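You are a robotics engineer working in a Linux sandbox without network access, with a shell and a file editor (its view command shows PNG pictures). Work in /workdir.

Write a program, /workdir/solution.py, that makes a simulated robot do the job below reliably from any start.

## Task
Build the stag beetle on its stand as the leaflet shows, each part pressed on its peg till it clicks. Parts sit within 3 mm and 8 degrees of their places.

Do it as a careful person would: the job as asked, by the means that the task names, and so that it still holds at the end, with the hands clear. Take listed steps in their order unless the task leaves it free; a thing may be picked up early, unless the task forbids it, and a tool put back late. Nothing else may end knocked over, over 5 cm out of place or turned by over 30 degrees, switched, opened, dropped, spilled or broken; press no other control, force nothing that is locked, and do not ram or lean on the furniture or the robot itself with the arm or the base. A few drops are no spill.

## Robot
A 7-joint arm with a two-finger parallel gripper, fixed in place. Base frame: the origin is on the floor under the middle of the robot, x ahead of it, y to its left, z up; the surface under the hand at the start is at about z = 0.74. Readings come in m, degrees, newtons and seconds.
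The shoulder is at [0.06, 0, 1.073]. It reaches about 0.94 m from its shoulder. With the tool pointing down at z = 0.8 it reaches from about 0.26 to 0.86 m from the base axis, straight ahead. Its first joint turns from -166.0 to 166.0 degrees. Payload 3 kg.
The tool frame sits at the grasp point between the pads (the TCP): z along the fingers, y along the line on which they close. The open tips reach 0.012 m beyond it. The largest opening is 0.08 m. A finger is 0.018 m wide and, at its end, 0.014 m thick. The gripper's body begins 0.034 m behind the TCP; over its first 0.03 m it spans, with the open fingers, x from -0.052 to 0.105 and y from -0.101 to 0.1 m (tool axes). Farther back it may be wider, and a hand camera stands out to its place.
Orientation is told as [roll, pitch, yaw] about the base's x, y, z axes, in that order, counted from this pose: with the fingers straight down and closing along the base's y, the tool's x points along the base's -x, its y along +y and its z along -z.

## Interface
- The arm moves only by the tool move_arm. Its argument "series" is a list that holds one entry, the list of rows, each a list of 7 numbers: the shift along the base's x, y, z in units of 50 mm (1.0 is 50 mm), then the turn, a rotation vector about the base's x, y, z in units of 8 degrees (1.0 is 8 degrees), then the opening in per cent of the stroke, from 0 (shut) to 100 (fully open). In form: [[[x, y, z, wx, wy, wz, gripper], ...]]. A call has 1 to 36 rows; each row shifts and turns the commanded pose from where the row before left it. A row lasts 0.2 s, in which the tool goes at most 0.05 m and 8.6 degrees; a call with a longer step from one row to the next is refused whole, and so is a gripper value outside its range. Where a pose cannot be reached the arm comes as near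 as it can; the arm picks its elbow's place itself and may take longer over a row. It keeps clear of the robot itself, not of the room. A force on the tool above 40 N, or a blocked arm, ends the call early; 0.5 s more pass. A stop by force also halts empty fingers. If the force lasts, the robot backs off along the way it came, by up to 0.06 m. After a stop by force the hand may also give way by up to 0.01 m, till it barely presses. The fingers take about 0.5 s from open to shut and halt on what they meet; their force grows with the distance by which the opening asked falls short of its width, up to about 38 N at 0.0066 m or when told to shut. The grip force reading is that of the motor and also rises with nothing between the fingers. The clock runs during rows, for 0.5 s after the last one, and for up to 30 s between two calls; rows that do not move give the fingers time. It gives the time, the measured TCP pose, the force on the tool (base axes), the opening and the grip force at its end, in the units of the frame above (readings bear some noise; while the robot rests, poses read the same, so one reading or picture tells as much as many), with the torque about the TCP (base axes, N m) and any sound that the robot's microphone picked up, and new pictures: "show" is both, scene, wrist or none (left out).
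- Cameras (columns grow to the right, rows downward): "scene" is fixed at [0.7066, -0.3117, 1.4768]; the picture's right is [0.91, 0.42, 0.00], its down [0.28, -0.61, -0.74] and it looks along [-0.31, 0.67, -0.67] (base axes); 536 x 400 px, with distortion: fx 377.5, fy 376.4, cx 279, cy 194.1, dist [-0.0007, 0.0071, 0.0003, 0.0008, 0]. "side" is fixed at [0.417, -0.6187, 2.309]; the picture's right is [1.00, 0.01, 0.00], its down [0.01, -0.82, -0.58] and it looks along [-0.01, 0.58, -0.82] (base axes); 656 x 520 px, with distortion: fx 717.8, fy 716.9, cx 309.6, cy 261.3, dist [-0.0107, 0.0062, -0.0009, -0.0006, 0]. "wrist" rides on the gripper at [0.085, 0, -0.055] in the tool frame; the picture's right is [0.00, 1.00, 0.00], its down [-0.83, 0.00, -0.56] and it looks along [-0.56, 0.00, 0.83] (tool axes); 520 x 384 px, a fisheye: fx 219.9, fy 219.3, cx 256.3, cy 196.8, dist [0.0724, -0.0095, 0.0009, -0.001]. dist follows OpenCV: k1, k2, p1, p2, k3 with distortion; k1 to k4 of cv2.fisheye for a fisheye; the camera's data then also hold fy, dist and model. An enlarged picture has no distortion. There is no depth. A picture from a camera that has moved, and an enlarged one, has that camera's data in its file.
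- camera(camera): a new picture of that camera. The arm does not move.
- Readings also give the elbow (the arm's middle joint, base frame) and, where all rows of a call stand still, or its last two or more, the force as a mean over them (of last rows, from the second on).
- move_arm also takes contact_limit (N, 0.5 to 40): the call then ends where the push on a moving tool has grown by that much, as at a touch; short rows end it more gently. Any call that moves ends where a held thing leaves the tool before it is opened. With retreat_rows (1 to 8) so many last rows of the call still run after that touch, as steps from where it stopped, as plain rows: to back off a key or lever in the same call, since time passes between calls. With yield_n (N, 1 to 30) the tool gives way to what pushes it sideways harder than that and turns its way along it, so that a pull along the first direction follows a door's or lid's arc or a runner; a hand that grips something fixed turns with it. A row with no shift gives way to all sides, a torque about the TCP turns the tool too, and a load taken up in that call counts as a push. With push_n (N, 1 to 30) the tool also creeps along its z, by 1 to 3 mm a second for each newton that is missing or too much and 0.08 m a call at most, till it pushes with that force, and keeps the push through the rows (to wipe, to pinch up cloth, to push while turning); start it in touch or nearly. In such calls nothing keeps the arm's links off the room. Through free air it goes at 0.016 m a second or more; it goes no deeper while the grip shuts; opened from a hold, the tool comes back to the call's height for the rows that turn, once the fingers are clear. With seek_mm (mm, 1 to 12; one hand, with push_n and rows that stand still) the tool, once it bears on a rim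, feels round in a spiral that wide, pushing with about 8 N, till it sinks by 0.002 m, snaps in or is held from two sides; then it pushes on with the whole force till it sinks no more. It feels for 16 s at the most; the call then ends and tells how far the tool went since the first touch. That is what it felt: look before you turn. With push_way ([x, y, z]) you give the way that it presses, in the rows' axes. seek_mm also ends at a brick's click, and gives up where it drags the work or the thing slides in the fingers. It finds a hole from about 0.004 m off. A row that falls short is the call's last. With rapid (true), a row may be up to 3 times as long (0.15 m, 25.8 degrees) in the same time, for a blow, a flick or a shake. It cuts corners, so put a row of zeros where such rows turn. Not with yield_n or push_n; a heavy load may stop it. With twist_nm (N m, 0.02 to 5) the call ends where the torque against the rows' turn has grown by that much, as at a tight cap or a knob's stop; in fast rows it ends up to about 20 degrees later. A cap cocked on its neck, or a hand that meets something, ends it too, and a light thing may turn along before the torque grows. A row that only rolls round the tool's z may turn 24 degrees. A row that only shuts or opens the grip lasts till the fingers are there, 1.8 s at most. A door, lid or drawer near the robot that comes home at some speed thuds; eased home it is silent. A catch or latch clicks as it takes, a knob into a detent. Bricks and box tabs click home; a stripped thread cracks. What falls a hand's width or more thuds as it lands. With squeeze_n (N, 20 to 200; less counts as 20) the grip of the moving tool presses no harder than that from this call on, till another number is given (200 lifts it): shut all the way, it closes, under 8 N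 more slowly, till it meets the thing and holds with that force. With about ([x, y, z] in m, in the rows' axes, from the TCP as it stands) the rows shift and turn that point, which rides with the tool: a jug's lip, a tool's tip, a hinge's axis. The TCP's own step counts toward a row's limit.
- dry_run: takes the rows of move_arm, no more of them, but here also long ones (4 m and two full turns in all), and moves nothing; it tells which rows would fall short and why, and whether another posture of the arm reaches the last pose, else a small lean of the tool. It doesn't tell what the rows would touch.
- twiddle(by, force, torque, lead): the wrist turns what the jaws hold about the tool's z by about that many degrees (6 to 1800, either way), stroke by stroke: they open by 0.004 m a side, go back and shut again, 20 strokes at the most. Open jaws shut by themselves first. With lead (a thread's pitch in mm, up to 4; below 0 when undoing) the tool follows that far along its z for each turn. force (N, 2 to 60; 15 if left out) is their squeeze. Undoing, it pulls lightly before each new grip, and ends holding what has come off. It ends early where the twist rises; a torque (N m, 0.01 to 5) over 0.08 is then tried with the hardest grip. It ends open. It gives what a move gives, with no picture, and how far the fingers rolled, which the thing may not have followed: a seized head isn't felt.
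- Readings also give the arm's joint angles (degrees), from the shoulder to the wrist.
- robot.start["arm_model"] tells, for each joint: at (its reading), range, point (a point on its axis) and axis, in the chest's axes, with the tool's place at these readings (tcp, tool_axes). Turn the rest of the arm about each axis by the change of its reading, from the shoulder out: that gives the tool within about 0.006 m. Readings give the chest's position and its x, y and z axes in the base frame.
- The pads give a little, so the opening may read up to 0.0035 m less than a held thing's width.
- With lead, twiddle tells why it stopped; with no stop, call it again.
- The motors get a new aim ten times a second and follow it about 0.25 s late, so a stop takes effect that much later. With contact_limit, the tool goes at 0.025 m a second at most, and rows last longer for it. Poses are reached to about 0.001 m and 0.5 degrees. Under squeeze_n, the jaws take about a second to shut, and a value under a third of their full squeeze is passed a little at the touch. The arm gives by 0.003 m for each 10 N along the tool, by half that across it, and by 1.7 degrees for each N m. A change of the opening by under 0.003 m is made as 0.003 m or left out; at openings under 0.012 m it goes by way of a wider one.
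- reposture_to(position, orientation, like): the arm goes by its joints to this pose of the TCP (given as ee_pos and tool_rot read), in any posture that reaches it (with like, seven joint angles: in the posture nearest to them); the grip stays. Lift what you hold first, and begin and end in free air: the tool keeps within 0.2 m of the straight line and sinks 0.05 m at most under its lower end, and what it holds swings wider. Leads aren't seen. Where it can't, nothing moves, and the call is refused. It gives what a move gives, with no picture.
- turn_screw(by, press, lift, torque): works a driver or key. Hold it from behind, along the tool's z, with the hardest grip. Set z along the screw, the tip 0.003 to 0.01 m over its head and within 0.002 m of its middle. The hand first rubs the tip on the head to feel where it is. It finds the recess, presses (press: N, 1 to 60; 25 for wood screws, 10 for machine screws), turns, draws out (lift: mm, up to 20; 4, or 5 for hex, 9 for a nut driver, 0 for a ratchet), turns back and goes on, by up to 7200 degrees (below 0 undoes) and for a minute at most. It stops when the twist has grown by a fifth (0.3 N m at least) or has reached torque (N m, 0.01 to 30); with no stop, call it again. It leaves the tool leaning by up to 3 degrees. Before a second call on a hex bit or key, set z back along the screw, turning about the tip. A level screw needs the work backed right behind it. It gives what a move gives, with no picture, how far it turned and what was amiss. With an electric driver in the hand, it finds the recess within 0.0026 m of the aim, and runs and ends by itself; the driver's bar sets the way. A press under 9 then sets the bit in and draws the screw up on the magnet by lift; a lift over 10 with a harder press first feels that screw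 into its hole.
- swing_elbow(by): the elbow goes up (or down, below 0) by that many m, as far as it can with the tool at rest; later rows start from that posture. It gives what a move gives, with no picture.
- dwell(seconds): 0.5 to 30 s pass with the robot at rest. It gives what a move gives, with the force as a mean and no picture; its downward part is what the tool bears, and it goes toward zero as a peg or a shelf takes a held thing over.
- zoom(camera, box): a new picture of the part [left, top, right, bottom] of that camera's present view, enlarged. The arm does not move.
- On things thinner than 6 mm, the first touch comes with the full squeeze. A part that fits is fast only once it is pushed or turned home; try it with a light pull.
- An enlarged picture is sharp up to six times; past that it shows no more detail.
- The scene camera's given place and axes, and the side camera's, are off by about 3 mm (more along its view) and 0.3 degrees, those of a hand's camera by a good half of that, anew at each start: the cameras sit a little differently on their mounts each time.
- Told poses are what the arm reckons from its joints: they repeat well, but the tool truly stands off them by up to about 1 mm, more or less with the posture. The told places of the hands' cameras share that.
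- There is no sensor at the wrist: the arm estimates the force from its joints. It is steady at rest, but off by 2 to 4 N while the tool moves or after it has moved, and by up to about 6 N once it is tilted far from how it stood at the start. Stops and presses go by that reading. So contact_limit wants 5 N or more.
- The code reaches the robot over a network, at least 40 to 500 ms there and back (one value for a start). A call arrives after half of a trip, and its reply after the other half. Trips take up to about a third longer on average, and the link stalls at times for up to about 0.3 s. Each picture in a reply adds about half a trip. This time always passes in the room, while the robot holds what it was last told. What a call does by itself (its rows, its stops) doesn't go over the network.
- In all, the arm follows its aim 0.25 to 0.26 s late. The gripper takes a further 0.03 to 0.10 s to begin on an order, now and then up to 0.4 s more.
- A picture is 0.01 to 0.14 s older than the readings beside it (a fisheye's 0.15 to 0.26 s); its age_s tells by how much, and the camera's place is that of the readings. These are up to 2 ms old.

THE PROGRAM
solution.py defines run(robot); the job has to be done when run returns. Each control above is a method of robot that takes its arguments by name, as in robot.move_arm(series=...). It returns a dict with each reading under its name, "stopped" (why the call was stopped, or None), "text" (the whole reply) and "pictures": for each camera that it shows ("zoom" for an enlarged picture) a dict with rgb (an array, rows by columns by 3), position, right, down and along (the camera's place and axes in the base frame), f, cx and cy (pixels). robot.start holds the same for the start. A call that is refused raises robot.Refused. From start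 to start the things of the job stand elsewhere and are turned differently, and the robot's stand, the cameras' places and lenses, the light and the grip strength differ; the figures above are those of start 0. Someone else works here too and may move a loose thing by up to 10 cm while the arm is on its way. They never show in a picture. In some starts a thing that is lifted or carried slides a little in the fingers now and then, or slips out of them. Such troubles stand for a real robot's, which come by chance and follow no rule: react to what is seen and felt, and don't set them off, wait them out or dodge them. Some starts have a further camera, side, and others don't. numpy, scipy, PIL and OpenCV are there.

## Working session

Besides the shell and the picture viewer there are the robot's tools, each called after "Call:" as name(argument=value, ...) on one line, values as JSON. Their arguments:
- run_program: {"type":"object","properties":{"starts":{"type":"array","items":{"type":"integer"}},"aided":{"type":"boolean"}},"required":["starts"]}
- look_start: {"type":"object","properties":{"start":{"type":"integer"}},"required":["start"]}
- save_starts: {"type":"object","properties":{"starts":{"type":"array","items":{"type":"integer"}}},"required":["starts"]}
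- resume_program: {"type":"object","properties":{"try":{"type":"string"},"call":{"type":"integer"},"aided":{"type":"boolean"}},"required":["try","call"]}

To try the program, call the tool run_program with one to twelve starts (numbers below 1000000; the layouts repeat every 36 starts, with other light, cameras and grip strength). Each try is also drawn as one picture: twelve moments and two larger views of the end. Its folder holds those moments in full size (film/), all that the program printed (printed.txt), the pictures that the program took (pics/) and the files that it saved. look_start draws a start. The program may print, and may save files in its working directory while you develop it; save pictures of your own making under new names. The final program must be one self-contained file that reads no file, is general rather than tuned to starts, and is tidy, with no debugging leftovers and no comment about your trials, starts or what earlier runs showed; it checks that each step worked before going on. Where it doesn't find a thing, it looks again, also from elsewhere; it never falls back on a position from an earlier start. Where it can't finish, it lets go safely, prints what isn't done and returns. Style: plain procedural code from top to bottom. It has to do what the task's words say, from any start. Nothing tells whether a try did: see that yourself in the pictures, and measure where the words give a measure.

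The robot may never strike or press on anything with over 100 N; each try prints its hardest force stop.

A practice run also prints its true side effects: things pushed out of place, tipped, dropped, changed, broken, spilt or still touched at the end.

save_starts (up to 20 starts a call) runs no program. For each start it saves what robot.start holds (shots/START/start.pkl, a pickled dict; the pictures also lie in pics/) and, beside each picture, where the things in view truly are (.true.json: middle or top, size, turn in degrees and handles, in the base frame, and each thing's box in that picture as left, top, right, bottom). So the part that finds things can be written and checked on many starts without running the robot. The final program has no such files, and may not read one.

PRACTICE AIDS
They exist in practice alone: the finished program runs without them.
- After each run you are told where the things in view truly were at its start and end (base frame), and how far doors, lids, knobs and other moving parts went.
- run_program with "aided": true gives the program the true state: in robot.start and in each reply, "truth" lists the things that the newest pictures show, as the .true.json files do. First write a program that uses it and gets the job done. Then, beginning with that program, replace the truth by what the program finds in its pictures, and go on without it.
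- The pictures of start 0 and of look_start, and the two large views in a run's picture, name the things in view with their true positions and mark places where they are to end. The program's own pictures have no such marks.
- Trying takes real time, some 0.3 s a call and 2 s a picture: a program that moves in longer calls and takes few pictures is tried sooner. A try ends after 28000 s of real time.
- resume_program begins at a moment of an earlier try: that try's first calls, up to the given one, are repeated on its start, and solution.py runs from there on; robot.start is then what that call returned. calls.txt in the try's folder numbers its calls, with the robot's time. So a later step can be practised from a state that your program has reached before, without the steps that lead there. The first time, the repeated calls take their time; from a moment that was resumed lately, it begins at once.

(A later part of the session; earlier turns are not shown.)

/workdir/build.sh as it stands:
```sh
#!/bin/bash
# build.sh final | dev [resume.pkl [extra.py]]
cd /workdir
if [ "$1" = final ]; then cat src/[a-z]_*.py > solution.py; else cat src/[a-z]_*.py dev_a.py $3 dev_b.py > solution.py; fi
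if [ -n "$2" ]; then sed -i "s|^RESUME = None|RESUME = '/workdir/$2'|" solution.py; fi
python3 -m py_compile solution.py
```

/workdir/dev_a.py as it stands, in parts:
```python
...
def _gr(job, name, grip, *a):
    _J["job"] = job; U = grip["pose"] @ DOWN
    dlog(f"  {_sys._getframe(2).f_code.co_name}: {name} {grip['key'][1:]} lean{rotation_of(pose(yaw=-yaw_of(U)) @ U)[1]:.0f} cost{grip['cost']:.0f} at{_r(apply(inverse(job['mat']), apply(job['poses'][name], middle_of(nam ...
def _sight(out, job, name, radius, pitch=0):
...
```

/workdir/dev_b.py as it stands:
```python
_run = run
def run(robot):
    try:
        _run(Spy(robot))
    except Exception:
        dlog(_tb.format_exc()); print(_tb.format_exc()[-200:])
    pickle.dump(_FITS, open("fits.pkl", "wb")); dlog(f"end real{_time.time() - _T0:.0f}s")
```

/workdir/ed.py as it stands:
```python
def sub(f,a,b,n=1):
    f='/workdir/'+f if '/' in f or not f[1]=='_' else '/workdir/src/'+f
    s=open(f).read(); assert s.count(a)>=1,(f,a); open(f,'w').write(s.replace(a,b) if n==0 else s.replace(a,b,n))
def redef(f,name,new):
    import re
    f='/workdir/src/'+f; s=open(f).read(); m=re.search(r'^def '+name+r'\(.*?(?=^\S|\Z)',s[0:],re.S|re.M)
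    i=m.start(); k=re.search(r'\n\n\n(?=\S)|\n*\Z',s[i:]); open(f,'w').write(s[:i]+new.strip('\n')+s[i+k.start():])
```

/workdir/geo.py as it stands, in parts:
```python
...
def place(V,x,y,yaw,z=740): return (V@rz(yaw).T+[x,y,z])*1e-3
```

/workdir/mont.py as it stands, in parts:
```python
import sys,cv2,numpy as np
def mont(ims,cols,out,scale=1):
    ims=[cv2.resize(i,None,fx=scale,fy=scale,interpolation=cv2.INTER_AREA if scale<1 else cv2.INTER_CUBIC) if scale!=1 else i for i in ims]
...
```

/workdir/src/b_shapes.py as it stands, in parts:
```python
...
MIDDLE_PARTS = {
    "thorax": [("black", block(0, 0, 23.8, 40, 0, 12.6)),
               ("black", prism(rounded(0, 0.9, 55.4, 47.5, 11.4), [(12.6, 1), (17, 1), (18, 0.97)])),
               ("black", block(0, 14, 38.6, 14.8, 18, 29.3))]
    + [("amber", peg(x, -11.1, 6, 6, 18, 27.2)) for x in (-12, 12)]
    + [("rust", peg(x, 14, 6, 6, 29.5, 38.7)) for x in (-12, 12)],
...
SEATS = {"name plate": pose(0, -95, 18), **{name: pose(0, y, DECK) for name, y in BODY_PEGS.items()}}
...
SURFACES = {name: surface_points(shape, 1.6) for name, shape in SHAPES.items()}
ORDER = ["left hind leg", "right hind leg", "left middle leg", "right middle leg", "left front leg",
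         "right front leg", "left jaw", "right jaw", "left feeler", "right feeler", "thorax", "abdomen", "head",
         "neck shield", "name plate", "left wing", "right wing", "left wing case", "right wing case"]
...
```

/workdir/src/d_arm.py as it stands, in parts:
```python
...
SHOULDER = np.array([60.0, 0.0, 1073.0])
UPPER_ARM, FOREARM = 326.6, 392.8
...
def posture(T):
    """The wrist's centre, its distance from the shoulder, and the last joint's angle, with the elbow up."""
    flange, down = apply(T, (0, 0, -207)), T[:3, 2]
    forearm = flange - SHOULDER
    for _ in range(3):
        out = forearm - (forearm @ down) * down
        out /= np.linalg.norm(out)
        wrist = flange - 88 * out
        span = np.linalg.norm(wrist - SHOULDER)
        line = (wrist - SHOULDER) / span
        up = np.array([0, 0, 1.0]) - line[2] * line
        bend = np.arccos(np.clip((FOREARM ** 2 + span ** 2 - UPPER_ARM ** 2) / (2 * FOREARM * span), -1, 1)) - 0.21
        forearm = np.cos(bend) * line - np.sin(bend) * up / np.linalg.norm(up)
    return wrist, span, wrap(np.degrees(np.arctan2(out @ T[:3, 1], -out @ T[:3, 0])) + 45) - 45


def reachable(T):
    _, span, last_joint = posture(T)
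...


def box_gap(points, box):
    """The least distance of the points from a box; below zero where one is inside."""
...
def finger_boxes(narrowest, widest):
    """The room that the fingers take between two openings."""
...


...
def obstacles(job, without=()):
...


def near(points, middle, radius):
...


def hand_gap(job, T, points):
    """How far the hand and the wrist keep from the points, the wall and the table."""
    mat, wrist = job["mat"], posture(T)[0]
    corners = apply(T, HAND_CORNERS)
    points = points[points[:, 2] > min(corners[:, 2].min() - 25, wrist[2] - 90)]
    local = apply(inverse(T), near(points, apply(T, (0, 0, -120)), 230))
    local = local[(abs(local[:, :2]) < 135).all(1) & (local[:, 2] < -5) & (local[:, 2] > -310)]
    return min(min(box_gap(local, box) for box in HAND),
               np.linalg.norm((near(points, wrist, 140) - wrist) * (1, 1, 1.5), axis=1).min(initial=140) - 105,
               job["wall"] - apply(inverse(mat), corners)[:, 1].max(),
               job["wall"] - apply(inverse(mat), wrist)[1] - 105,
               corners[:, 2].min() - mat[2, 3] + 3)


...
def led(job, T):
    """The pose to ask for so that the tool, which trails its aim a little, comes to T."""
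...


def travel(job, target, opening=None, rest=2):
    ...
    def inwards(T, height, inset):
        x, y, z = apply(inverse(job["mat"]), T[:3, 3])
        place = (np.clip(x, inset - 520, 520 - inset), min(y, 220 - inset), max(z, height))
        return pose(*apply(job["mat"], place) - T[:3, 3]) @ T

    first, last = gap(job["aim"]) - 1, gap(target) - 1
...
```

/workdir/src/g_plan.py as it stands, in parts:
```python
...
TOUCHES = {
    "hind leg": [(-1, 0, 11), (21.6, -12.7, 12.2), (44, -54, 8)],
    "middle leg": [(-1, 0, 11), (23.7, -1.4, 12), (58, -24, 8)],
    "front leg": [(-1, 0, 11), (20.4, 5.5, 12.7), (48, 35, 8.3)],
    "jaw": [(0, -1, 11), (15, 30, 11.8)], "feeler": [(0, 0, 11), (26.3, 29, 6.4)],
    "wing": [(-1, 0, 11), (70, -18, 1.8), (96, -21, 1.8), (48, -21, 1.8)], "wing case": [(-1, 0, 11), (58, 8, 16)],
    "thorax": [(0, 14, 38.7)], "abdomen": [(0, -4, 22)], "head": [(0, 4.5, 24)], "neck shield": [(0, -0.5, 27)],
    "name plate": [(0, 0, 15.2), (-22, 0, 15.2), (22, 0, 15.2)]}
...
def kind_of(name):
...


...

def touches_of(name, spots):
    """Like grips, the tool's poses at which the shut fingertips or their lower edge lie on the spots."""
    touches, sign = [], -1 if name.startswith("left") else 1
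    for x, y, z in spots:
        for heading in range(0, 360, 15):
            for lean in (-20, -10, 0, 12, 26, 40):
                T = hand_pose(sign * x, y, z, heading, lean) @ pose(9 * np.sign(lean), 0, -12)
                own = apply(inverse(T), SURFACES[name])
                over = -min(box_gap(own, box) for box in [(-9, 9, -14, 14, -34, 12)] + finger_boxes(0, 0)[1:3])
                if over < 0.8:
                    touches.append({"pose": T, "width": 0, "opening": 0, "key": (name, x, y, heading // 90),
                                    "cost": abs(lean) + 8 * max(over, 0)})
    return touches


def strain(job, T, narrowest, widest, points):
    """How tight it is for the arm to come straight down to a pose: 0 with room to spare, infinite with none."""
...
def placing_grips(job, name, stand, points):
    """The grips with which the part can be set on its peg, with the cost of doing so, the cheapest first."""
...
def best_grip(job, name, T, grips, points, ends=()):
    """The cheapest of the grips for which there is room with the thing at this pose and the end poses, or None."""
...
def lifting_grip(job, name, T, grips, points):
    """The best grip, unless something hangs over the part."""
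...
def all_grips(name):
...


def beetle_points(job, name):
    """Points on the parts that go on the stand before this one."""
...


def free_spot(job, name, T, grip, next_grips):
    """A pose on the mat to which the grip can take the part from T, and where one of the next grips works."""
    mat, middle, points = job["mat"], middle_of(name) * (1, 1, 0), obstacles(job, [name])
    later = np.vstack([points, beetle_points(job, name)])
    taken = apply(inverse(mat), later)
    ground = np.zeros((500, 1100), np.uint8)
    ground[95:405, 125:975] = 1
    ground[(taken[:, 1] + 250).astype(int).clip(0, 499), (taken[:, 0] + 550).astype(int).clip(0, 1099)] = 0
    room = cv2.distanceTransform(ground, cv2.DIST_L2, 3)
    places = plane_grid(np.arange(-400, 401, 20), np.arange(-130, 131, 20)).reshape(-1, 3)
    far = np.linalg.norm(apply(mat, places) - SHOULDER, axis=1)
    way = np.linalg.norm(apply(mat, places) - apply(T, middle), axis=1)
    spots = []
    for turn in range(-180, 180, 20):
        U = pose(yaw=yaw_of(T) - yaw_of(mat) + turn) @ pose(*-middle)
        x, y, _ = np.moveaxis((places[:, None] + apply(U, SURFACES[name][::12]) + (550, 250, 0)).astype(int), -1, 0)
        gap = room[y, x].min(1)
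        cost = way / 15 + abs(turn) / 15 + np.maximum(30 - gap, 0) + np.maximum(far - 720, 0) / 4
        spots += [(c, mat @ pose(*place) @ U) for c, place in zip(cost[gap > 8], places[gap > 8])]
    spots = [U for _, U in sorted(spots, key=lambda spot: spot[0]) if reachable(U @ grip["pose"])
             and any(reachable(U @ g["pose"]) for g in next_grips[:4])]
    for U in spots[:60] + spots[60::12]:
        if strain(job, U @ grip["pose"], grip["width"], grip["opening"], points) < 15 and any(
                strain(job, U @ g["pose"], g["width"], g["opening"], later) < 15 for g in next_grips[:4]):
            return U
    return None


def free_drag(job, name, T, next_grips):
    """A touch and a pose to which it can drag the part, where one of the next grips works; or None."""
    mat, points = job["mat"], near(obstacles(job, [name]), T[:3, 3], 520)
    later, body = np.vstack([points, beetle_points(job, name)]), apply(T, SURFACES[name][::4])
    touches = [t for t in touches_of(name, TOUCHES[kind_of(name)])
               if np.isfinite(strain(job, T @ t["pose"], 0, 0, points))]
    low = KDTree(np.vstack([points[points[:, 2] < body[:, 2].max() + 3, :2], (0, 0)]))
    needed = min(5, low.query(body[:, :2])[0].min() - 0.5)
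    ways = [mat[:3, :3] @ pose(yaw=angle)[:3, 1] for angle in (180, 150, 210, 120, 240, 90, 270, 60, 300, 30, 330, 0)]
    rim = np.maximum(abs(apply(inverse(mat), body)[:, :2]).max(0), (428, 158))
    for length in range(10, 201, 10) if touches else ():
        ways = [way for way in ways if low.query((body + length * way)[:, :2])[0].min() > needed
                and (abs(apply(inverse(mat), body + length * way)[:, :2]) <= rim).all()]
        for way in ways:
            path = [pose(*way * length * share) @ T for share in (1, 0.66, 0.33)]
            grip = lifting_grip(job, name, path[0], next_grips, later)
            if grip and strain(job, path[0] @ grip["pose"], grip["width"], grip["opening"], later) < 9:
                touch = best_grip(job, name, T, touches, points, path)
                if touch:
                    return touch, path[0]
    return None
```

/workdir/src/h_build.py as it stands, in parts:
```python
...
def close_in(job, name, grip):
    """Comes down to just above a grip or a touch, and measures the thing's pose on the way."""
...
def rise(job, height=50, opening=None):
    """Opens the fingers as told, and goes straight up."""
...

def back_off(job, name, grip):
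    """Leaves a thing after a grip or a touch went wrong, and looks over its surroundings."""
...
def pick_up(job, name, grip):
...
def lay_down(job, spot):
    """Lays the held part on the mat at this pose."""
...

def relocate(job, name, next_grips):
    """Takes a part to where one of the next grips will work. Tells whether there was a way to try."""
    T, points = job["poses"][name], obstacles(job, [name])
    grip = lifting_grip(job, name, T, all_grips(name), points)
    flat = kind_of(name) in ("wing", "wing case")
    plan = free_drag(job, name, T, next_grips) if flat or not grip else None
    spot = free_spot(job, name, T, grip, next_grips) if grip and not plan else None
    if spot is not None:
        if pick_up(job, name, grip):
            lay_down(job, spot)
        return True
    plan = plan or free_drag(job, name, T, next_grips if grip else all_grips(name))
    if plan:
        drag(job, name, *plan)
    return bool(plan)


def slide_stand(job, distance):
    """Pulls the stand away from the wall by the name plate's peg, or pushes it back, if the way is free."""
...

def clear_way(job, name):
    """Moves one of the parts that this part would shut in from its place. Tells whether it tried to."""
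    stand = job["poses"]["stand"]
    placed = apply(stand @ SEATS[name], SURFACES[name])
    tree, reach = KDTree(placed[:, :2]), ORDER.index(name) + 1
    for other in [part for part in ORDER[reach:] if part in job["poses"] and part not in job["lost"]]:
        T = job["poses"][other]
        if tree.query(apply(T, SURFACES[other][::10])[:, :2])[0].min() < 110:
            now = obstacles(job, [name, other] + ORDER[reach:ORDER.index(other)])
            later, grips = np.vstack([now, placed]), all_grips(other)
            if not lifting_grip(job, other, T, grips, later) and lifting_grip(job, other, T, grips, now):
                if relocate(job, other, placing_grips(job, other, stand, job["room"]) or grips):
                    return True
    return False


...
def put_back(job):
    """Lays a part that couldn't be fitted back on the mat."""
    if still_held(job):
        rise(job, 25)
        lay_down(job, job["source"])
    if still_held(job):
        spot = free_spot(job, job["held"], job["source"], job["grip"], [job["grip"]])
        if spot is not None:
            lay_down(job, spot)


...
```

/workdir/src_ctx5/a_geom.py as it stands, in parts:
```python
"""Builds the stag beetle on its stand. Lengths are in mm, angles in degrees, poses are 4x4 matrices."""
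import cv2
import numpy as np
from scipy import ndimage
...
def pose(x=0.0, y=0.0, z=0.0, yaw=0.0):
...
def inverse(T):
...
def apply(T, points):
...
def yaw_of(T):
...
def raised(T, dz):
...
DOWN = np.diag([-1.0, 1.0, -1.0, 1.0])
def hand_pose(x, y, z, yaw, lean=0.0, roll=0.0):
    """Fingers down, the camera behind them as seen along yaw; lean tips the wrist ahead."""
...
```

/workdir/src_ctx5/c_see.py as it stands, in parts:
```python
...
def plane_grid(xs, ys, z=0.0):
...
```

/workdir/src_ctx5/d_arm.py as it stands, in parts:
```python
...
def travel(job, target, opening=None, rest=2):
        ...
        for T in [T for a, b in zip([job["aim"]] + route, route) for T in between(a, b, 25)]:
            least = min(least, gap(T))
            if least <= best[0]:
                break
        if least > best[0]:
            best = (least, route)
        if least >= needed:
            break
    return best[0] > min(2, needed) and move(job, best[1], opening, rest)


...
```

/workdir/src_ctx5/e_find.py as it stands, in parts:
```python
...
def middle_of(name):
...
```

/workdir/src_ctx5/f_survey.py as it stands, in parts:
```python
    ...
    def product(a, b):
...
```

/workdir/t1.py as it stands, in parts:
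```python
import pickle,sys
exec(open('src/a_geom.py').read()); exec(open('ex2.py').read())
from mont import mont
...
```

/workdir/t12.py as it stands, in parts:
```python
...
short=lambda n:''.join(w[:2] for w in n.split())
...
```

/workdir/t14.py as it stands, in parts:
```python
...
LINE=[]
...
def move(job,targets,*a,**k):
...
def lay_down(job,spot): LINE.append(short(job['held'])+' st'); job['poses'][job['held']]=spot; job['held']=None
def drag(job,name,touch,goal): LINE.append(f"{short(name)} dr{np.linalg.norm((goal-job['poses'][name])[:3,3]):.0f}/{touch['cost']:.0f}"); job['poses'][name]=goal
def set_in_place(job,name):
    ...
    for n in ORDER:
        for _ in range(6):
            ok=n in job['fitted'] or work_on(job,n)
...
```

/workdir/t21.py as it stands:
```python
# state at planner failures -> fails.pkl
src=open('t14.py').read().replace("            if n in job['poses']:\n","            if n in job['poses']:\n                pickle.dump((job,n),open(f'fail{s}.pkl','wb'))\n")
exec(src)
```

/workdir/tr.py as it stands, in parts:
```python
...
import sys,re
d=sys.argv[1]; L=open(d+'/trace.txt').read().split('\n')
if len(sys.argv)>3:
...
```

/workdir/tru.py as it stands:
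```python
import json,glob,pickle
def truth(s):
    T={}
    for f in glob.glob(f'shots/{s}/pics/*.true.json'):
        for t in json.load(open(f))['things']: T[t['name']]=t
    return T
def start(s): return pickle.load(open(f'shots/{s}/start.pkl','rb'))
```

```bash
cd /workdir && python3 - <<'E'
from ed import *
sub('a_geom.py','import cv2\n','from itertools import product\n\nimport cv2\n')
redef('g_plan.py','touches_of','''
def touches_of(name, spots, yaw=0.0):
    """Like grips, the tool's poses at which the shut fingertips or their lower edge lie on the spots."""
    touches, sign = [], -1 if name.startswith("left") else 1
    for (x, y, z), heading, lean in product(spots, range(0, 360, 10), (-30, -20, -10, 0, 12, 26, 38, 46)):
        T = hand_pose(sign * x, y, z, yaw + heading, lean) @ pose(9 * np.sign(lean), 0, -12)
        own = apply(inverse(T), near(SURFACES[name], (sign * x, y), 40))
        over = -min(box_gap(own, box) for box in [(-9, 9, -14, 14, -34, 12)] + finger_boxes(0, 0)[1:3])
        if over < 0.8:
            touches.append({"pose": T, "width": 0, "opening": 0, "key": (name, x, y, (yaw + heading) % 360 // 90),
                            "cost": abs(lean) + 8 * max(over, 0) + 2 * spots.index((x, y, z))})
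    return touches
''')
sub('g_plan.py','''"wing": [(-1, 0, 11), (70, -18, 1.8), (96, -21, 1.8), (48, -21, 1.8)], "wing case": [(-1, 0, 11), (58, 8, 16)],
''','''"wing": [(-1, 0, 11), (70, -18, 1.8), (96, -21, 1.8), (48, -21, 1.8), (75, -32, 1.8)],
    "wing case": [(-1, 0, 11), (58, 8, 16), (55, -1, 14.5), (61, 17, 14.5), (80, 11, 14.5)],
''')
redef('g_plan.py','free_spot','''
def floor_gaps(job, bodies, points):
    """How far each of many sets of points in the mat's frame keeps from the points, as seen from above."""
    def cells(p):
        return (p[..., 1] + 300).astype(int).clip(0, 599), (p[..., 0] + 700).astype(int).clip(0, 1399)

    ground = np.ones((600, 1400), np.uint8)
    ground[cells(apply(inverse(job["mat"]), points))] = 0
    return cv2.distanceTransform(ground, cv2.DIST_L2, 3)[cells(bodies)].min(-1)


def free_spot(job, name, T, grip, next_grips, later):
    """A pose on the mat to which the grip can take the part from T, and where one of the next grips works."""
    mat, middle, points = job["mat"], middle_of(name) * (1, 1, 0), obstacles(job, [name])
    places = plane_grid(np.arange(-400, 401, 20), np.arange(-130, 131, 20)).reshape(-1, 3)
    far = np.linalg.norm(apply(mat, places) - SHOULDER, axis=1)
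    way = np.linalg.norm(apply(mat, places) - apply(T, middle), axis=1)
    spots = []
    for turn in range(-180, 180, 20):
        U = pose(yaw=yaw_of(T) - yaw_of(mat) + turn) @ pose(*-middle)
        bodies = places[:, None] + apply(U, SURFACES[name][::12])
        gap = np.minimum(floor_gaps(job, bodies, later), ((425, 155) - abs(bodies[..., :2])).min((1, 2)))
        cost = way / 15 + abs(turn) / 15 + np.maximum(30 - gap, 0) + np.maximum(far - 720, 0) / 4
        spots += [(c, mat @ pose(*place) @ U) for c, place in zip(cost[gap > 8], places[gap > 8])]
    spots = [U for _, U in sorted(spots, key=lambda spot: spot[0]) if reachable(U @ grip["pose"])
             and any(reachable(U @ g["pose"]) for g in next_grips[:4])]
    for U in spots[:60] + spots[60::12]:
        if strain(job, U @ grip["pose"], grip["width"], grip["opening"], points) < 15 and any(
                strain(job, U @ g["pose"], g["width"], g["opening"], later) < 15 for g in next_grips[:4]):
            return U
    return None
''')
redef('g_plan.py','free_drag','''
def slides(job, name, T, points):
    """The free ways for a part along the mat, each as its length and two shifts from T, the shortest first."""
    mat = job["mat"]
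    body, cells = apply(inverse(mat) @ T, SURFACES[name][::6]), plane_grid(np.arange(-25, 26), np.arange(-25, 26))
    gaps = floor_gaps(job, body + 10 * cells[:, :, None], points[points[:, 2] < mat[2, 3] + body[:, 2].max() + 3])
    low, high = np.minimum((-428, -158, 0) - body.min(0), 0), np.maximum((428, 158, 0) - body.max(0), 0)
    on_mat = ((10 * cells >= low) & (10 * cells <= high)).all(-1)
    free = {(x, y) for x, y, _ in cells[on_mat & (gaps > min(5, gaps[25, 25] - 0.5))]}

    def straight_from(start):
        for dx, dy in product((-1, 0, 1), repeat=2):
            x, y = start[0] + dx, start[1] + dy
            while (dx or dy) and (x, y) in free:
                yield x, y
                x, y = x + dx, y + dy

    ways = {}
    for corner in [(0, 0), *straight_from((0, 0))]:
        for end in straight_from(corner):
            length = 10 * (np.hypot(*corner) + np.hypot(*np.subtract(end, corner))) + 5 * any(corner)
            if length < ways.get(end, [np.inf])[0] and (length < 80 or end[0] % 2 == end[1] % 2 == 0):
                ways[end] = (length, *(mat[:3, :2] @ cell * 10 for cell in (corner, end)))
    return sorted(ways.values(), key=lambda way: way[0] + 0.2 * way[2] @ mat[:3, 1])


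def free_drag(job, name, T, next_grips, later, longest=400):
    """A touch and two shifts through which it can drag the part to where one of the next grips works; or None."""
    points, later = near(obstacles(job, [name]), T[:3, 3], 600), near(later, T[:3, 3], 600)
    touches = [t for t in touches_of(name, TOUCHES[kind_of(name)], yaw_of(job["mat"]) - yaw_of(T))
               if np.isfinite(strain(job, T @ t["pose"], 0, 0, points))]
    tries = 0
    for length, corner, end in slides(job, name, T, points) if touches else ():
        goal = pose(*end) @ T
        grip = length <= longest and tries < 30 and lifting_grip(job, name, goal, next_grips, later)
        if grip and strain(job, goal @ grip["pose"], grip["width"], grip["opening"], later) < 9:
            path = [pose(*shift) @ T for shift in (end, corner, (corner + end) / 2, corner / 2)]
            touch, tries = best_grip(job, name, T, touches, points, path), tries + 1
            if touch:
                return touch, (corner, end)
    return None
''')
redef('h_build.py','drag','''
def drag(job, name, touch, shifts):
    """Draws a part along the mat under the shut fingertips."""
    if close_in(job, name, touch):
        target = job["poses"][name] @ touch["pose"]
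        aim = led(job, target)
        move(job, [raised(aim, 13), raised(aim, 1)], step=4, contact_limit=8)
        if job["tool"][2, 3] - target[2, 3] < 4:
            move(job, [raised(aim, -2.5)], step=2, rest=1)
            move(job, [pose(*shift) @ job["aim"] for shift in shifts], step=5, rest=2, contact_limit=18)
            job["poses"][name] = pose(*(job["tool"] - target)[:2, 3]) @ job["poses"][name]
            rise(job)
            return
    back_off(job, name, touch)
''')
redef('h_build.py','relocate','''
def relocate(job, name, next_grips):
    """Takes a part to, or towards, where one of the next grips will work. Tells whether there was a way to try."""
    T, points = job["poses"][name], obstacles(job, [name])
    later = np.vstack([points, beetle_points(job, name)])
    grip = lifting_grip(job, name, T, all_grips(name), points)
    flat = kind_of(name) in ("wing", "wing case")
    plan = free_drag(job, name, T, next_grips, later, 400 if flat else 100) if flat or not grip else None
    spot = free_spot(job, name, T, grip, next_grips, later) if grip and not plan else None
    if spot is not None:
        if pick_up(job, name, grip):
            lay_down(job, spot)
        return True
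    plan = plan or free_drag(job, name, T, *((next_grips, later) if grip else (all_grips(name), points)))
    if plan:
        drag(job, name, *plan)
    return bool(plan)
''')
redef('h_build.py','clear_way','''
def clear_way(job, name):
    """Moves one of the parts that this part would shut in from its place. Tells whether it tried to."""
    stand = job["poses"]["stand"]
    placed = apply(stand @ SEATS[name], SURFACES[name])
    tree, reach = KDTree(placed[:, :2]), ORDER.index(name) + 1
    for other in [part for part in ORDER[reach:] if part in job["poses"] and part not in job["lost"]]:
        T = job["poses"][other]
        if tree.query(apply(T, SURFACES[other][::10])[:, :2])[0].min() < 110 and name not in MIDDLE_PARTS:
            later = np.vstack([obstacles(job, [name, other] + ORDER[reach:ORDER.index(other)]), placed])
            if not lifting_grip(job, other, T, all_grips(other), later):
                if relocate(job, other, placing_grips(job, other, stand, job["room"]) or all_grips(other)):
                    return True
    return False
''')
sub('h_build.py',' and name not in MIDDLE_PARTS:\n            later',':\n            later')
sub('h_build.py','job["grip"], [job["grip"]])','job["grip"], [job["grip"]], obstacles(job))')
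sub('t14.py','''def drag(job,name,touch,goal): LINE.append(f"{short(name)} dr{np.linalg.norm((goal-job['poses'][name])[:3,3]):.0f}/{touch['cost']:.0f}"); job['poses'][name]=goal''',
 '''def drag(job,name,touch,sh): LINE.append(f"{short(name)} dr{np.linalg.norm(sh[0]):.0f}+{np.linalg.norm(sh[1]-sh[0]):.0f}/{touch['cost']:.0f}"); job['poses'][name]=pose(*sh[1])@job['poses'][name]''')
sub('t14.py','for _ in range(6):','for _ in range(10):')
E
(python3 t21.py 1 13 30 31 > /tmp/a.txt 2>&1 & python3 t21.py 23 27 34 > /tmp/b.txt 2>&1; wait); cat /tmp/a.txt /tmp/b.txt
```

```text
1 166s pull 10 at lehile | riwi dr60+14/2 | lewi dr0+70/2 | th st | nesh dr0+40/46 | lewi dr0+70/2 | lewica dr0+50/2
13 250s rife dr0+10/5 | riwi dr0+40/0 | riwi st | rifrle st | rife st | lewi dr85+20/4 | rife st | he st | riwica dr0+40/2
31 58s lewi dr60+113/18 | riwi dr0+100/2 | lewica dr100+28/55
30 52s lefrle dr14+40/4 | lewi dr0+240/0 | rifrle st | ab st | lewica c52
23 195s rife dr0+10/5 | riwi dr50+14/4 | rifrle st | rife st | leja st | nesh st | lewi dr0+50/2 | riwi dr28+60/2 | lewica dr0+57/20
27 154s lewi dr28+80/2 | riwi dr0+50/4 | rife st | rija dr0+71/32 | he dr57+20/46 | lewica c45
34 139s lewi dr42+30/2 | riwi dr14+20/0 | riwi st | rifrle st | ab dr20+28/46 | ab st | he st | lewica dr0+100/30
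```

```bash
cd /workdir && python3 tr.py runs/030_start4 113 130 | cut -c1-150; python3 - <<'E'
exec(open('dv.py').read())
print([ (j['at'],j['range']) for j in tru.start(0)['arm_model']['joints']] if 'joints' in tru.start(0)['arm_model'] else tru.start(0)['arm_model'])
for d in (500,600,700,800,870):
  for lean in (26,38,46):
    T=hand_pose(60+d,0,756,180,lean)@pose(9,0,-12); flange,down=apply(T,(0,0,-207)),T[:3,2]; forearm=flange-SHOULDER; o=[]
    for _ in range(3):
        out=forearm-(forearm@down)*down; out/=np.linalg.norm(out); wrist=flange-88*out; span=np.linalg.norm(wrist-SHOULDER); line=(wrist-SHOULDER)/span
        up=np.array([0,0,1.])-line[2]*line; bend=np.arccos(np.clip((FOREARM**2+span**2-UPPER_ARM**2)/(2*FOREARM*span),-1,1))-.21
        forearm=np.cos(bend)*line-np.sin(bend)*up/np.linalg.norm(up); o.append(round(np.degrees(np.arcsin(forearm@out))))
    print(d,lean,o,round(span),round(wrist[2]-740))
E
```

```text
#113  rise<press_with_fingertips r1 t237 p[384.8,361.4,830] F[-2,0,-1] w0.0
== right middle leg real228s lost[] call113
  drag: right middle leg (58, -24, 3) lean40 cost40 at[256, 204, 6]
#114  travel<close_in r36 t255 p[719,308.7,825.6] F[-3,0,1] w0.0 q[22,44,0,94,67,34,70]
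#115  travel<close_in r5 t257 p[739.8,329.2,818.1] F[-0,2,0] w0.0 q[23,49,0,87,64,35,74]
#117  close_in<drag r3 c8 t260 p[740.6,327.9,778.7] F[-2,1,1] w0.0
#119  drag<relocate r4 c8 t263 p[740.1,327.2,764.6] F[-2,1,1] w0.0
#120  drag<relocate r3 t264 p[740,326.6,762.4] F[-2,0,4] w0.0
#121  drag<relocate r8 c18 t267 p[719.5,306.2,762.1] F[-1,2,4] w0.0 [right middle leg (711,316,746,-31,0)]
#122  rise<drag r2 t268 p[718.3,306.1,810.2] F[-2,1,0] w0.0
  relocate right middle leg True
== right middle leg real256s lost[] call122
  take_hold: right middle leg (54, -18.5, -53) lean40 cost23 at[257, 174, 6]
#123  travel<close_in r8 t272 p[719.2,313.8,811] F[-1,-1,0] w16.0 q[19,51,-1,83,55,51,63]
#125  close_in<take_hold r3 c8 t276 p[720.6,315.1,772.1] F[-2,-0,1] w16.0
#127  take_hold<pick_up r6 c8 t279 p[721.2,314.2,756.5] F[-1,-2,0] w16.0
#128  take_hold<pick_up r1 t280 p[721.2,314.2,756.5] F[-1,-2,0] w5.7
#129  rise<pick_up r1 t281 p[721.5,314.7,786] F[-2,-0,0] w0.0 STOP stopped in row 1: the held thing left the tool; the commanded pose is  [right middl
  relocate right middle leg True
== right middle leg real266s lost['right middle leg'] call129
#130  travel<look_at r7 t284 p[717.2,262.1,943.9] F[-2,1,-1] w0.0 q[26,34,-12,91,39,57,77]
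{'at': [70.73, -10.7, 13.67, 128.29, 2.85, 62.14, 82.86], 'range': [[-164.0, 164.0], [-99.0, 99.0], [-164.0, 164.0], [6.0, 174.0], [-164.0, 164.0], [-33.0, 179.0], [-209.0, 119.0]], 'point': [[0.06, 0.0, 0.0], [0.06, 0.0, 0.0], [0.0406, -0.0554, 0.3105], [0.0482, 0.0254, 0.3254], [0.0912, 0.401, 0.2188], [0.0912, 0.401, 0.2188], [0.1022, 0.4883, 0.1118]], 'axis': [[0.0, 0.0, 1.0], [-0.944, 0.33, 0.0], [-0.0613, -0.1753, 0.9826], [-0.9939, 0.1014, -0.0439], [0.1101, 0.8773, -0.4672], [-0.9922, 0.1246, 0.0], [0.0, 0.0001, -1.0]], 'slides': [False, False, False, False, False, False, False], 'tcp': [0.1022, 0.4883, 0.0118], 'tool_axes': [[-1.0, 0.0003, 0.0], [0.0003, 1.0, 0.0001], [0.0, 0.0001, -1.0]]}
500 26 [0, 0, 0] 367 178
500 38 [-20, -8, -20] 359 140
500 46 [-33, 4, 4] 421 238
600 26 [12, 12, 12] 460 178
600 38 [-7, -19, -7] 447 140
600 46 [-19, -6, -19] 447 111
700 26 [24, 24, 24] 555 178
700 38 [6, 6, 6] 539 140
700 46 [-6, -19, -6] 536 111
800 26 [40, 40, 40] 652 178
800 38 [21, 21, 21] 633 140
800 46 [9, 9, 9] 628 111
870 26 [64, 64, 64] 720 178
870 38 [36, 36, 36] 700 140
870 46 [23, 23, 23] 694 111
```

```bash
cd /workdir && python3 - <<'E'
from ed import *
sub('d_arm.py','''        forearm = np.cos(bend) * line - np.sin(bend) * up / np.linalg.norm(up)
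''','''        forearm = np.cos(bend) * line - np.sin(bend) * up / np.linalg.norm(up)
        if forearm @ out < 0.1:
            span = np.inf
            break
''')
sub('d_arm.py','''"""The wrist's centre, its distance from the shoulder, and the last joint's angle, with the elbow up."""''',
'''"""With the elbow up: the wrist's centre, its distance from the shoulder, and the last joint's angle.

    The distance is infinite where the hand would have to bend back beyond the forearm's line.
    """''')
sub('d_arm.py','''               corners[:, 2].min() - mat[2, 3] + 3)''','''               min(corners[:, 2].min() + 3, wrist[2] - 70) - mat[2, 3])''')
sub('d_arm.py','''        return pose(*apply(job["mat"], place) - T[:3, 3]) @ T
''','''        place = apply(job["mat"], place)
        return hand_pose(*place, yaw_of(T @ DOWN)) if inset > 130 else pose(*place - T[:3, 3]) @ T
''')
sub('d_arm.py','''    return best[0] > min''','''    return best[0] > min''') if False else None
E
./build.sh dev && (nohup python3 t21.py 1 27 31 34 > /tmp/a.txt 2>&1 &)
```

```text
(no output)
```

Call:
run_program(starts=[2,1], aided=true)

```text
start 2: the program ran to its end; ended at 1254 s after 570 calls; force stops 0; side effects: none; picture: runs/032_start2/film.png
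truly, at the start (base frame, m): beetle stand middle [0.375, 0.403, 0.762], turned -47.0 degrees; beetle abdomen middle [0.762, 0.341, 0.751], turned 32.0 degrees; beetle thorax middle [0.039, 0.637, 0.759], turned -122.0 degrees; neck shield middle [0.58, 0.237, 0.754], turned 9.0 degrees; beetle head middle [0.145, 0.733, 0.752], turned -178.0 degrees; name plate middle [0.704, 0.189, 0.747], turned 122.0 degrees; left front leg middle [0.327, 0.549, 0.746], turned -29.0 degrees; left middle leg middle [0.143, 0.552, 0.746], turned -40.0 degrees; left hind leg middle [0.233, 0.452, 0.746], turned -75.0 degrees; left jaw middle [0.257, 0.616, 0.746], turned -56.0 degrees; left feeler middle [0.216, 0.683, 0.746], turned -35.0 degrees; left wing middle [0.4, 0.609, 0.745], turned -47.0 degrees; left wing case middle [0.263, 0.798, 0.748], turned 76.0 degrees; right front leg middle [0.56, 0.36, 0.746], turned -44.0 degrees; right middle leg middle [0.512, 0.144, 0.746], turned -137.0 degrees; right hind leg middle [0.441, 0.26, 0.746], turned -9.0 degrees
truly, at the end (base frame, m): beetle stand middle [0.372, 0.401, 0.762], turned -46.0 degrees; beetle abdomen middle [0.337, 0.367, 0.787], turned -47.0 degrees; beetle thorax middle [0.378, 0.406, 0.796], turned -46.0 degrees; neck shield middle [0.407, 0.435, 0.79], turned -46.0 degrees; beetle head middle [0.432, 0.459, 0.788], turned -46.0 degrees; name plate middle [0.303, 0.334, 0.766], turned -46.0 degrees; left front leg middle [0.394, 0.496, 0.782], turned -46.0 degrees; left middle leg middle [0.324, 0.444, 0.782], turned -46.0 degrees; left hind leg middle [0.299, 0.401, 0.782], turned -46.0 degrees; left jaw middle [0.449, 0.502, 0.782], turned -46.0 degrees; left feeler middle [0.413, 0.497, 0.782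], turned -46.0 degrees; left wing middle [0.31, 0.434, 0.8], turned -46.0 degrees; left wing case middle [0.35, 0.465, 0.814], turned -46.0 degrees; right front leg middle [0.468, 0.419, 0.782], turned -46.0 degrees; right middle leg middle [0.414, 0.351, 0.782], turned -46.0 degrees; right hind leg middle [0.37, 0.328, 0.782], turned -46.0 degrees
The beetle is built.

start 1: the program ran to its end; ended at 1234 s after 610 calls; force stops 0; side effects: none; picture: runs/032_start1/film.png
truly, at the start (base frame, m): beetle stand middle [0.554, 0.075, 0.762], turned -87.0 degrees; beetle abdomen middle [0.54, -0.321, 0.751], turned 115.0 degrees; beetle thorax middle [0.717, 0.478, 0.759], turned 34.0 degrees; neck shield middle [0.759, -0.225, 0.754], turned 147.0 degrees; beetle head middle [0.46, 0.542, 0.752], turned -69.0 degrees; name plate middle [0.456, -0.36, 0.747], turned 2.0 degrees; left front leg middle [0.579, 0.221, 0.746], turned -86.0 degrees; left middle leg middle [0.45, 0.27, 0.746], turned -73.0 degrees; left hind leg middle [0.437, 0.243, 0.746], turned -121.0 degrees; left jaw middle [0.498, 0.438, 0.746], turned -9.0 degrees; left feeler middle [0.617, 0.398, 0.746], turned -82.0 degrees; left wing middle [0.675, 0.224, 0.745], turned -92.0 degrees; left wing case middle [0.733, 0.384, 0.748], turned -7.0 degrees; right front leg middle [0.568, -0.043, 0.746], turned -90.0 degrees; right middle leg middle [0.447, -0.174, 0.746], turned -96.0 degrees; right hind leg middle [0.445, -0.086, 0.746], turned -54.0 degrees
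truly, at the end (base frame, m): beetle stand middle [0.546, 0.074, 0.762], turned -86.0 degrees; beetle abdomen middle [0.498, 0.071, 0.787], turned -86.0 degrees; beetle thorax middle [0.554, 0.074, 0.796], turned -87.0 degrees; neck shield middle [0.595, 0.077, 0.79], turned -86.0 degrees; beetle head middle [0.63, 0.079, 0.788], turned -87.0 degrees; name plate middle [0.45, 0.068, 0.766], turned -87.0 degrees; left front leg middle [0.625, 0.132, 0.782], turned -86.0 degrees; left middle leg middle [0.537, 0.138, 0.782], turned -86.0 degrees; left hind leg middle [0.49, 0.121, 0.782], turned -86.0 degrees; left jaw middle [0.67, 0.101, 0.782], turned -86.0 degrees; left feeler middle [0.64, 0.12, 0.782], turned -86.0 degrees; left wing middle [0.522, 0.14, 0.8], turned -87.0 degrees; left wing case middle [0.572, 0.136, 0.814], turned -87.0 degrees; right front leg middle [0.631, 0.026, 0.782], turned -87.0 degrees; right middle leg middle [0.545, 0.009, 0.782], turned -87.0 degrees; right hind leg middle [0.497, 0.02, 0.782], turned -87.0 degrees
The beetle is built.
```

```bash
cd /workdir && cat /tmp/a.txt; for s in 2 1; do python3 tr.py runs/032_start$s -a | cut -c1-330; done
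```

```text
1 180s pull 10 at lehile | riwi dr60+14/2 | lewi dr0+70/2 | th st | nesh dr0+40/46 | lewi dr0+70/2 | lewica dr0+50/2
27 182s lewi dr28+80/2 | riwi dr0+50/4 | rife st | rija dr0+71/32 | he dr57+20/46 | lewica c45
31 84s lewi dr60+113/18 | riwi dr0+100/2 | lewica dr100+28/55
34 161s lewi dr42+30/2 | riwi dr14+20/0 | riwi st | rifrle st | ab dr20+28/46 | ab st | he st | lewica dr0+100/30Traceback (most recent call last):
  File "/workdir/tr.py", line 22, in <module>
    m=re.match(r'  (\w+): (.*?) \((.*?)\) lean(\S+) cost(\S+)',l); out+=f" {m[1][:4]}({'' if m[2]==last else m[2]+' '}h{float(m[3].split(',')[2]):.0f} l{m[4]})"
                                                                                                                        ~~~~~^^^^^^^^^^^^^^^^^^^^
ValueError: could not convert string to float: ' np.float64(0.0)'
Traceback (most recent call last):
  File "/workdir/tr.py", line 22, in <module>
    m=re.match(r'  (\w+): (.*?) \((.*?)\) lean(\S+) cost(\S+)',l); out+=f" {m[1][:4]}({'' if m[2]==last else m[2]+' '}h{float(m[3].split(',')[2]):.0f} l{m[4]})"
                                                                                                                        ~~~~~^^^^^^^^^^^^^^^^^^^^
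ValueError: could not convert string to float: ' np.float64(0.0)'
```

View /workdir/runs/032_start1/film.png

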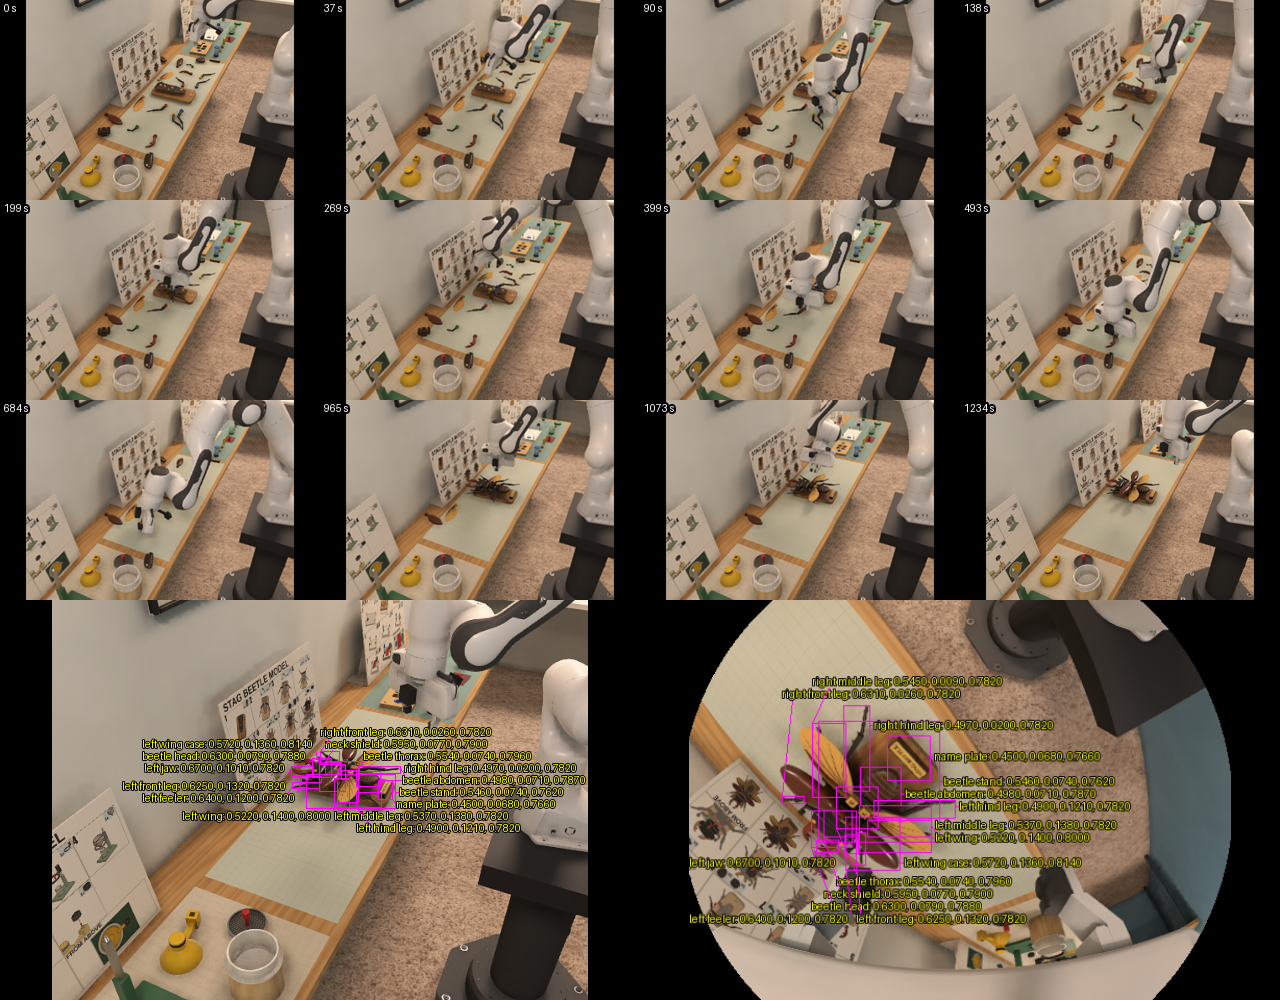

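```bash
cd /workdir && sed -i "s|^d=sys.argv\[1\]; L=open(d+'/trace.txt').read().split|d=sys.argv[1]; L=re.sub(r'np.float64\\\\((.*?)\\\\)',r'\\\\1',open(d+'/trace.txt').read()).split|" tr.py && sed -i "s|{grip\['key'\]\[1:\]}|{tuple(_r(grip['key'][1:]))}|" dev_a.py && head -3 tr.py && for s in 2 1; do python3 tr.py runs/032_start$s -a | cut -c1-330; done
```

```text
# tr.py rundir [-a] | rundir from to [-f] : compact digest of a trace (only eventful parts unless -a)
import sys,re
d=sys.argv[1]; L=re.sub(r'np.float64\((.*?)\)',r'\1',open(d+'/trace.txt').read()).split('\n')
survey True [] table 739.6 corr [-0.2, -1.3, -0.2] [-0.13, -0.1, -0.24]
left hind leg #30: take(h180 l8) rel[-0.1,0.0,3.0] | snap24
right hind leg #57: take(h0 l8) rel[-0.1,-0.5,3.1] | snap24
left middle leg #83: take(h180 l0) rel[-0.4,-0.1,4.6] | snap22
right middle leg #111: take(h180 l0) rel[-0.2,-0.2,4.3] | snap20
left front leg #138: drag(left wing h0 l0) relocate left wing True |146 drag(right wing h2 l0) relocate right wing True |154 take(h180 l8) rel[-0.3,-0.1,2.4] | snap23
right front leg #181: take(right wing h0 l-8) relocate right wing True |193 take(h0 l0) rel[0.3,-0.2,3.2] | snap20
left jaw #220: take(h90 l0) rel[0.1,-0.1,3.2] | snap19
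right jaw #246: take(h90 l0) rel[-0.2,0.4,3.7] | snap21
left feeler #273: take(h180 l-16) rel[-0.6,-0.4,2.6] | snap21
right feeler #300: take(h0 l24) rel[0.1,-0.5,2.7] | snap21
thorax #328: take(h270 l0) rel[-0.2,-0.3,1.1] snap21 |
abdomen #351: take(h0 l-8) relocate abdomen True |363 take(h90 l-8) rel[-0.1,0.2,1.2] snap21 |
head #386: take(h0 l0) #400:contact@wiggle_down rel[-0.1,0.6,7.1] snap13 |
neck shield #407: take(h90 l0) rel[0.5,0.6,2.0] snap16 |
name plate #430: take(h270 l8) rel[0.4,0.2,1.6] snap18 |
left wing #452: drag(h0 l0) relocate left wing True |460 take(h175 l0) rel[0.9,-0.2,3.7] #477:contact@set_in_place |479 snap19
right wing #487: take(h5 l0) rel[-0.5,0.3,2.9] | snap22
left wing case #514: drag(h1 l12) relocate left wing case True |523 take(h180 l32) rel[-0.1,0.0,4.0] snap25 |
right wing case #546: take(h0 l0) rel[-1.3,0.3,2.9] snap16 |
end real1388s
survey True [] table 740.29 corr [0.3, -2.3, -1.3] [-0.15, -0.02, 0.16]
left hind leg #30: take(stand h90 l0) take(h180 l0) rel[0.3,-0.2,4.0] | snap23
right hind leg #66: take(h0 l0) rel[0.3,-0.2,3.0] | snap21
left middle leg #92: take(h180 l0) rel[-0.0,-0.1,3.9] | snap22
right middle leg #119: take(right front leg h16 l0) relocate right front leg True |131 drag(right wing h0 l0) relocate right wing True |139 take(h0 l0) rel[-0.0,-0.2,3.7] | snap23
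left front leg #165: drag(left wing h0 l0) relocate left wing True |173 take(h164 l8) relocate left front leg True |185 take(h180 l0) rel[-0.5,-0.1,3.9] | snap18
right front leg #212: take(h0 l0) rel[0.6,-0.2,2.6] | snap19
left jaw #239: take(h90 l0) rel[-0.1,0.2,3.7] | snap23
right jaw #266: take(h90 l0) rel[0.2,-0.1,3.6] | snap23
left feeler #293: take(h180 l-16) rel[0.0,-0.2,3.5] | snap20
right feeler #319: take(h0 l-8) rel[0.5,-0.3,3.6] | snap20
thorax #346: take(h0 l-16) relocate thorax True |358 take(h90 l0) rel[0.1,0.6,1.3] snap20 |
abdomen #382: take(h270 l0) rel[1.2,0.1,1.6] snap16 |
head #405: take(h180 l8) rel[0.1,0.4,5.0] snap11 |
neck shield #426: drag(h0 l46) relocate neck shield True |435 take(h90 l24) rel[-0.1,0.5,1.0] snap18 |
name plate #459: take(h270 l0) rel[0.2,1.3,1.2] snap21 |
left wing #482: drag(right wing h2 l0) relocate right wing True |490 drag(h0 l0) relocate left wing True |498 take(h175 l40) rel[-0.3,0.1,3.2] | snap22
right wing #525: take(h5 l40) rel[-0.3,-0.3,4.0] #541:contact@set_in_place |543 snap18
left wing case #551: drag(h3 l0) relocate left wing case True |559 take(h180 l32) rel[-0.0,0.2,3.5] snap19 |
right wing case #583: take(h0 l0) rel[-0.0,-0.7,3.7] snap17 |
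end real1405s
```

```bash
cd /workdir && ./build.sh dev
```

```text
(no output)
```

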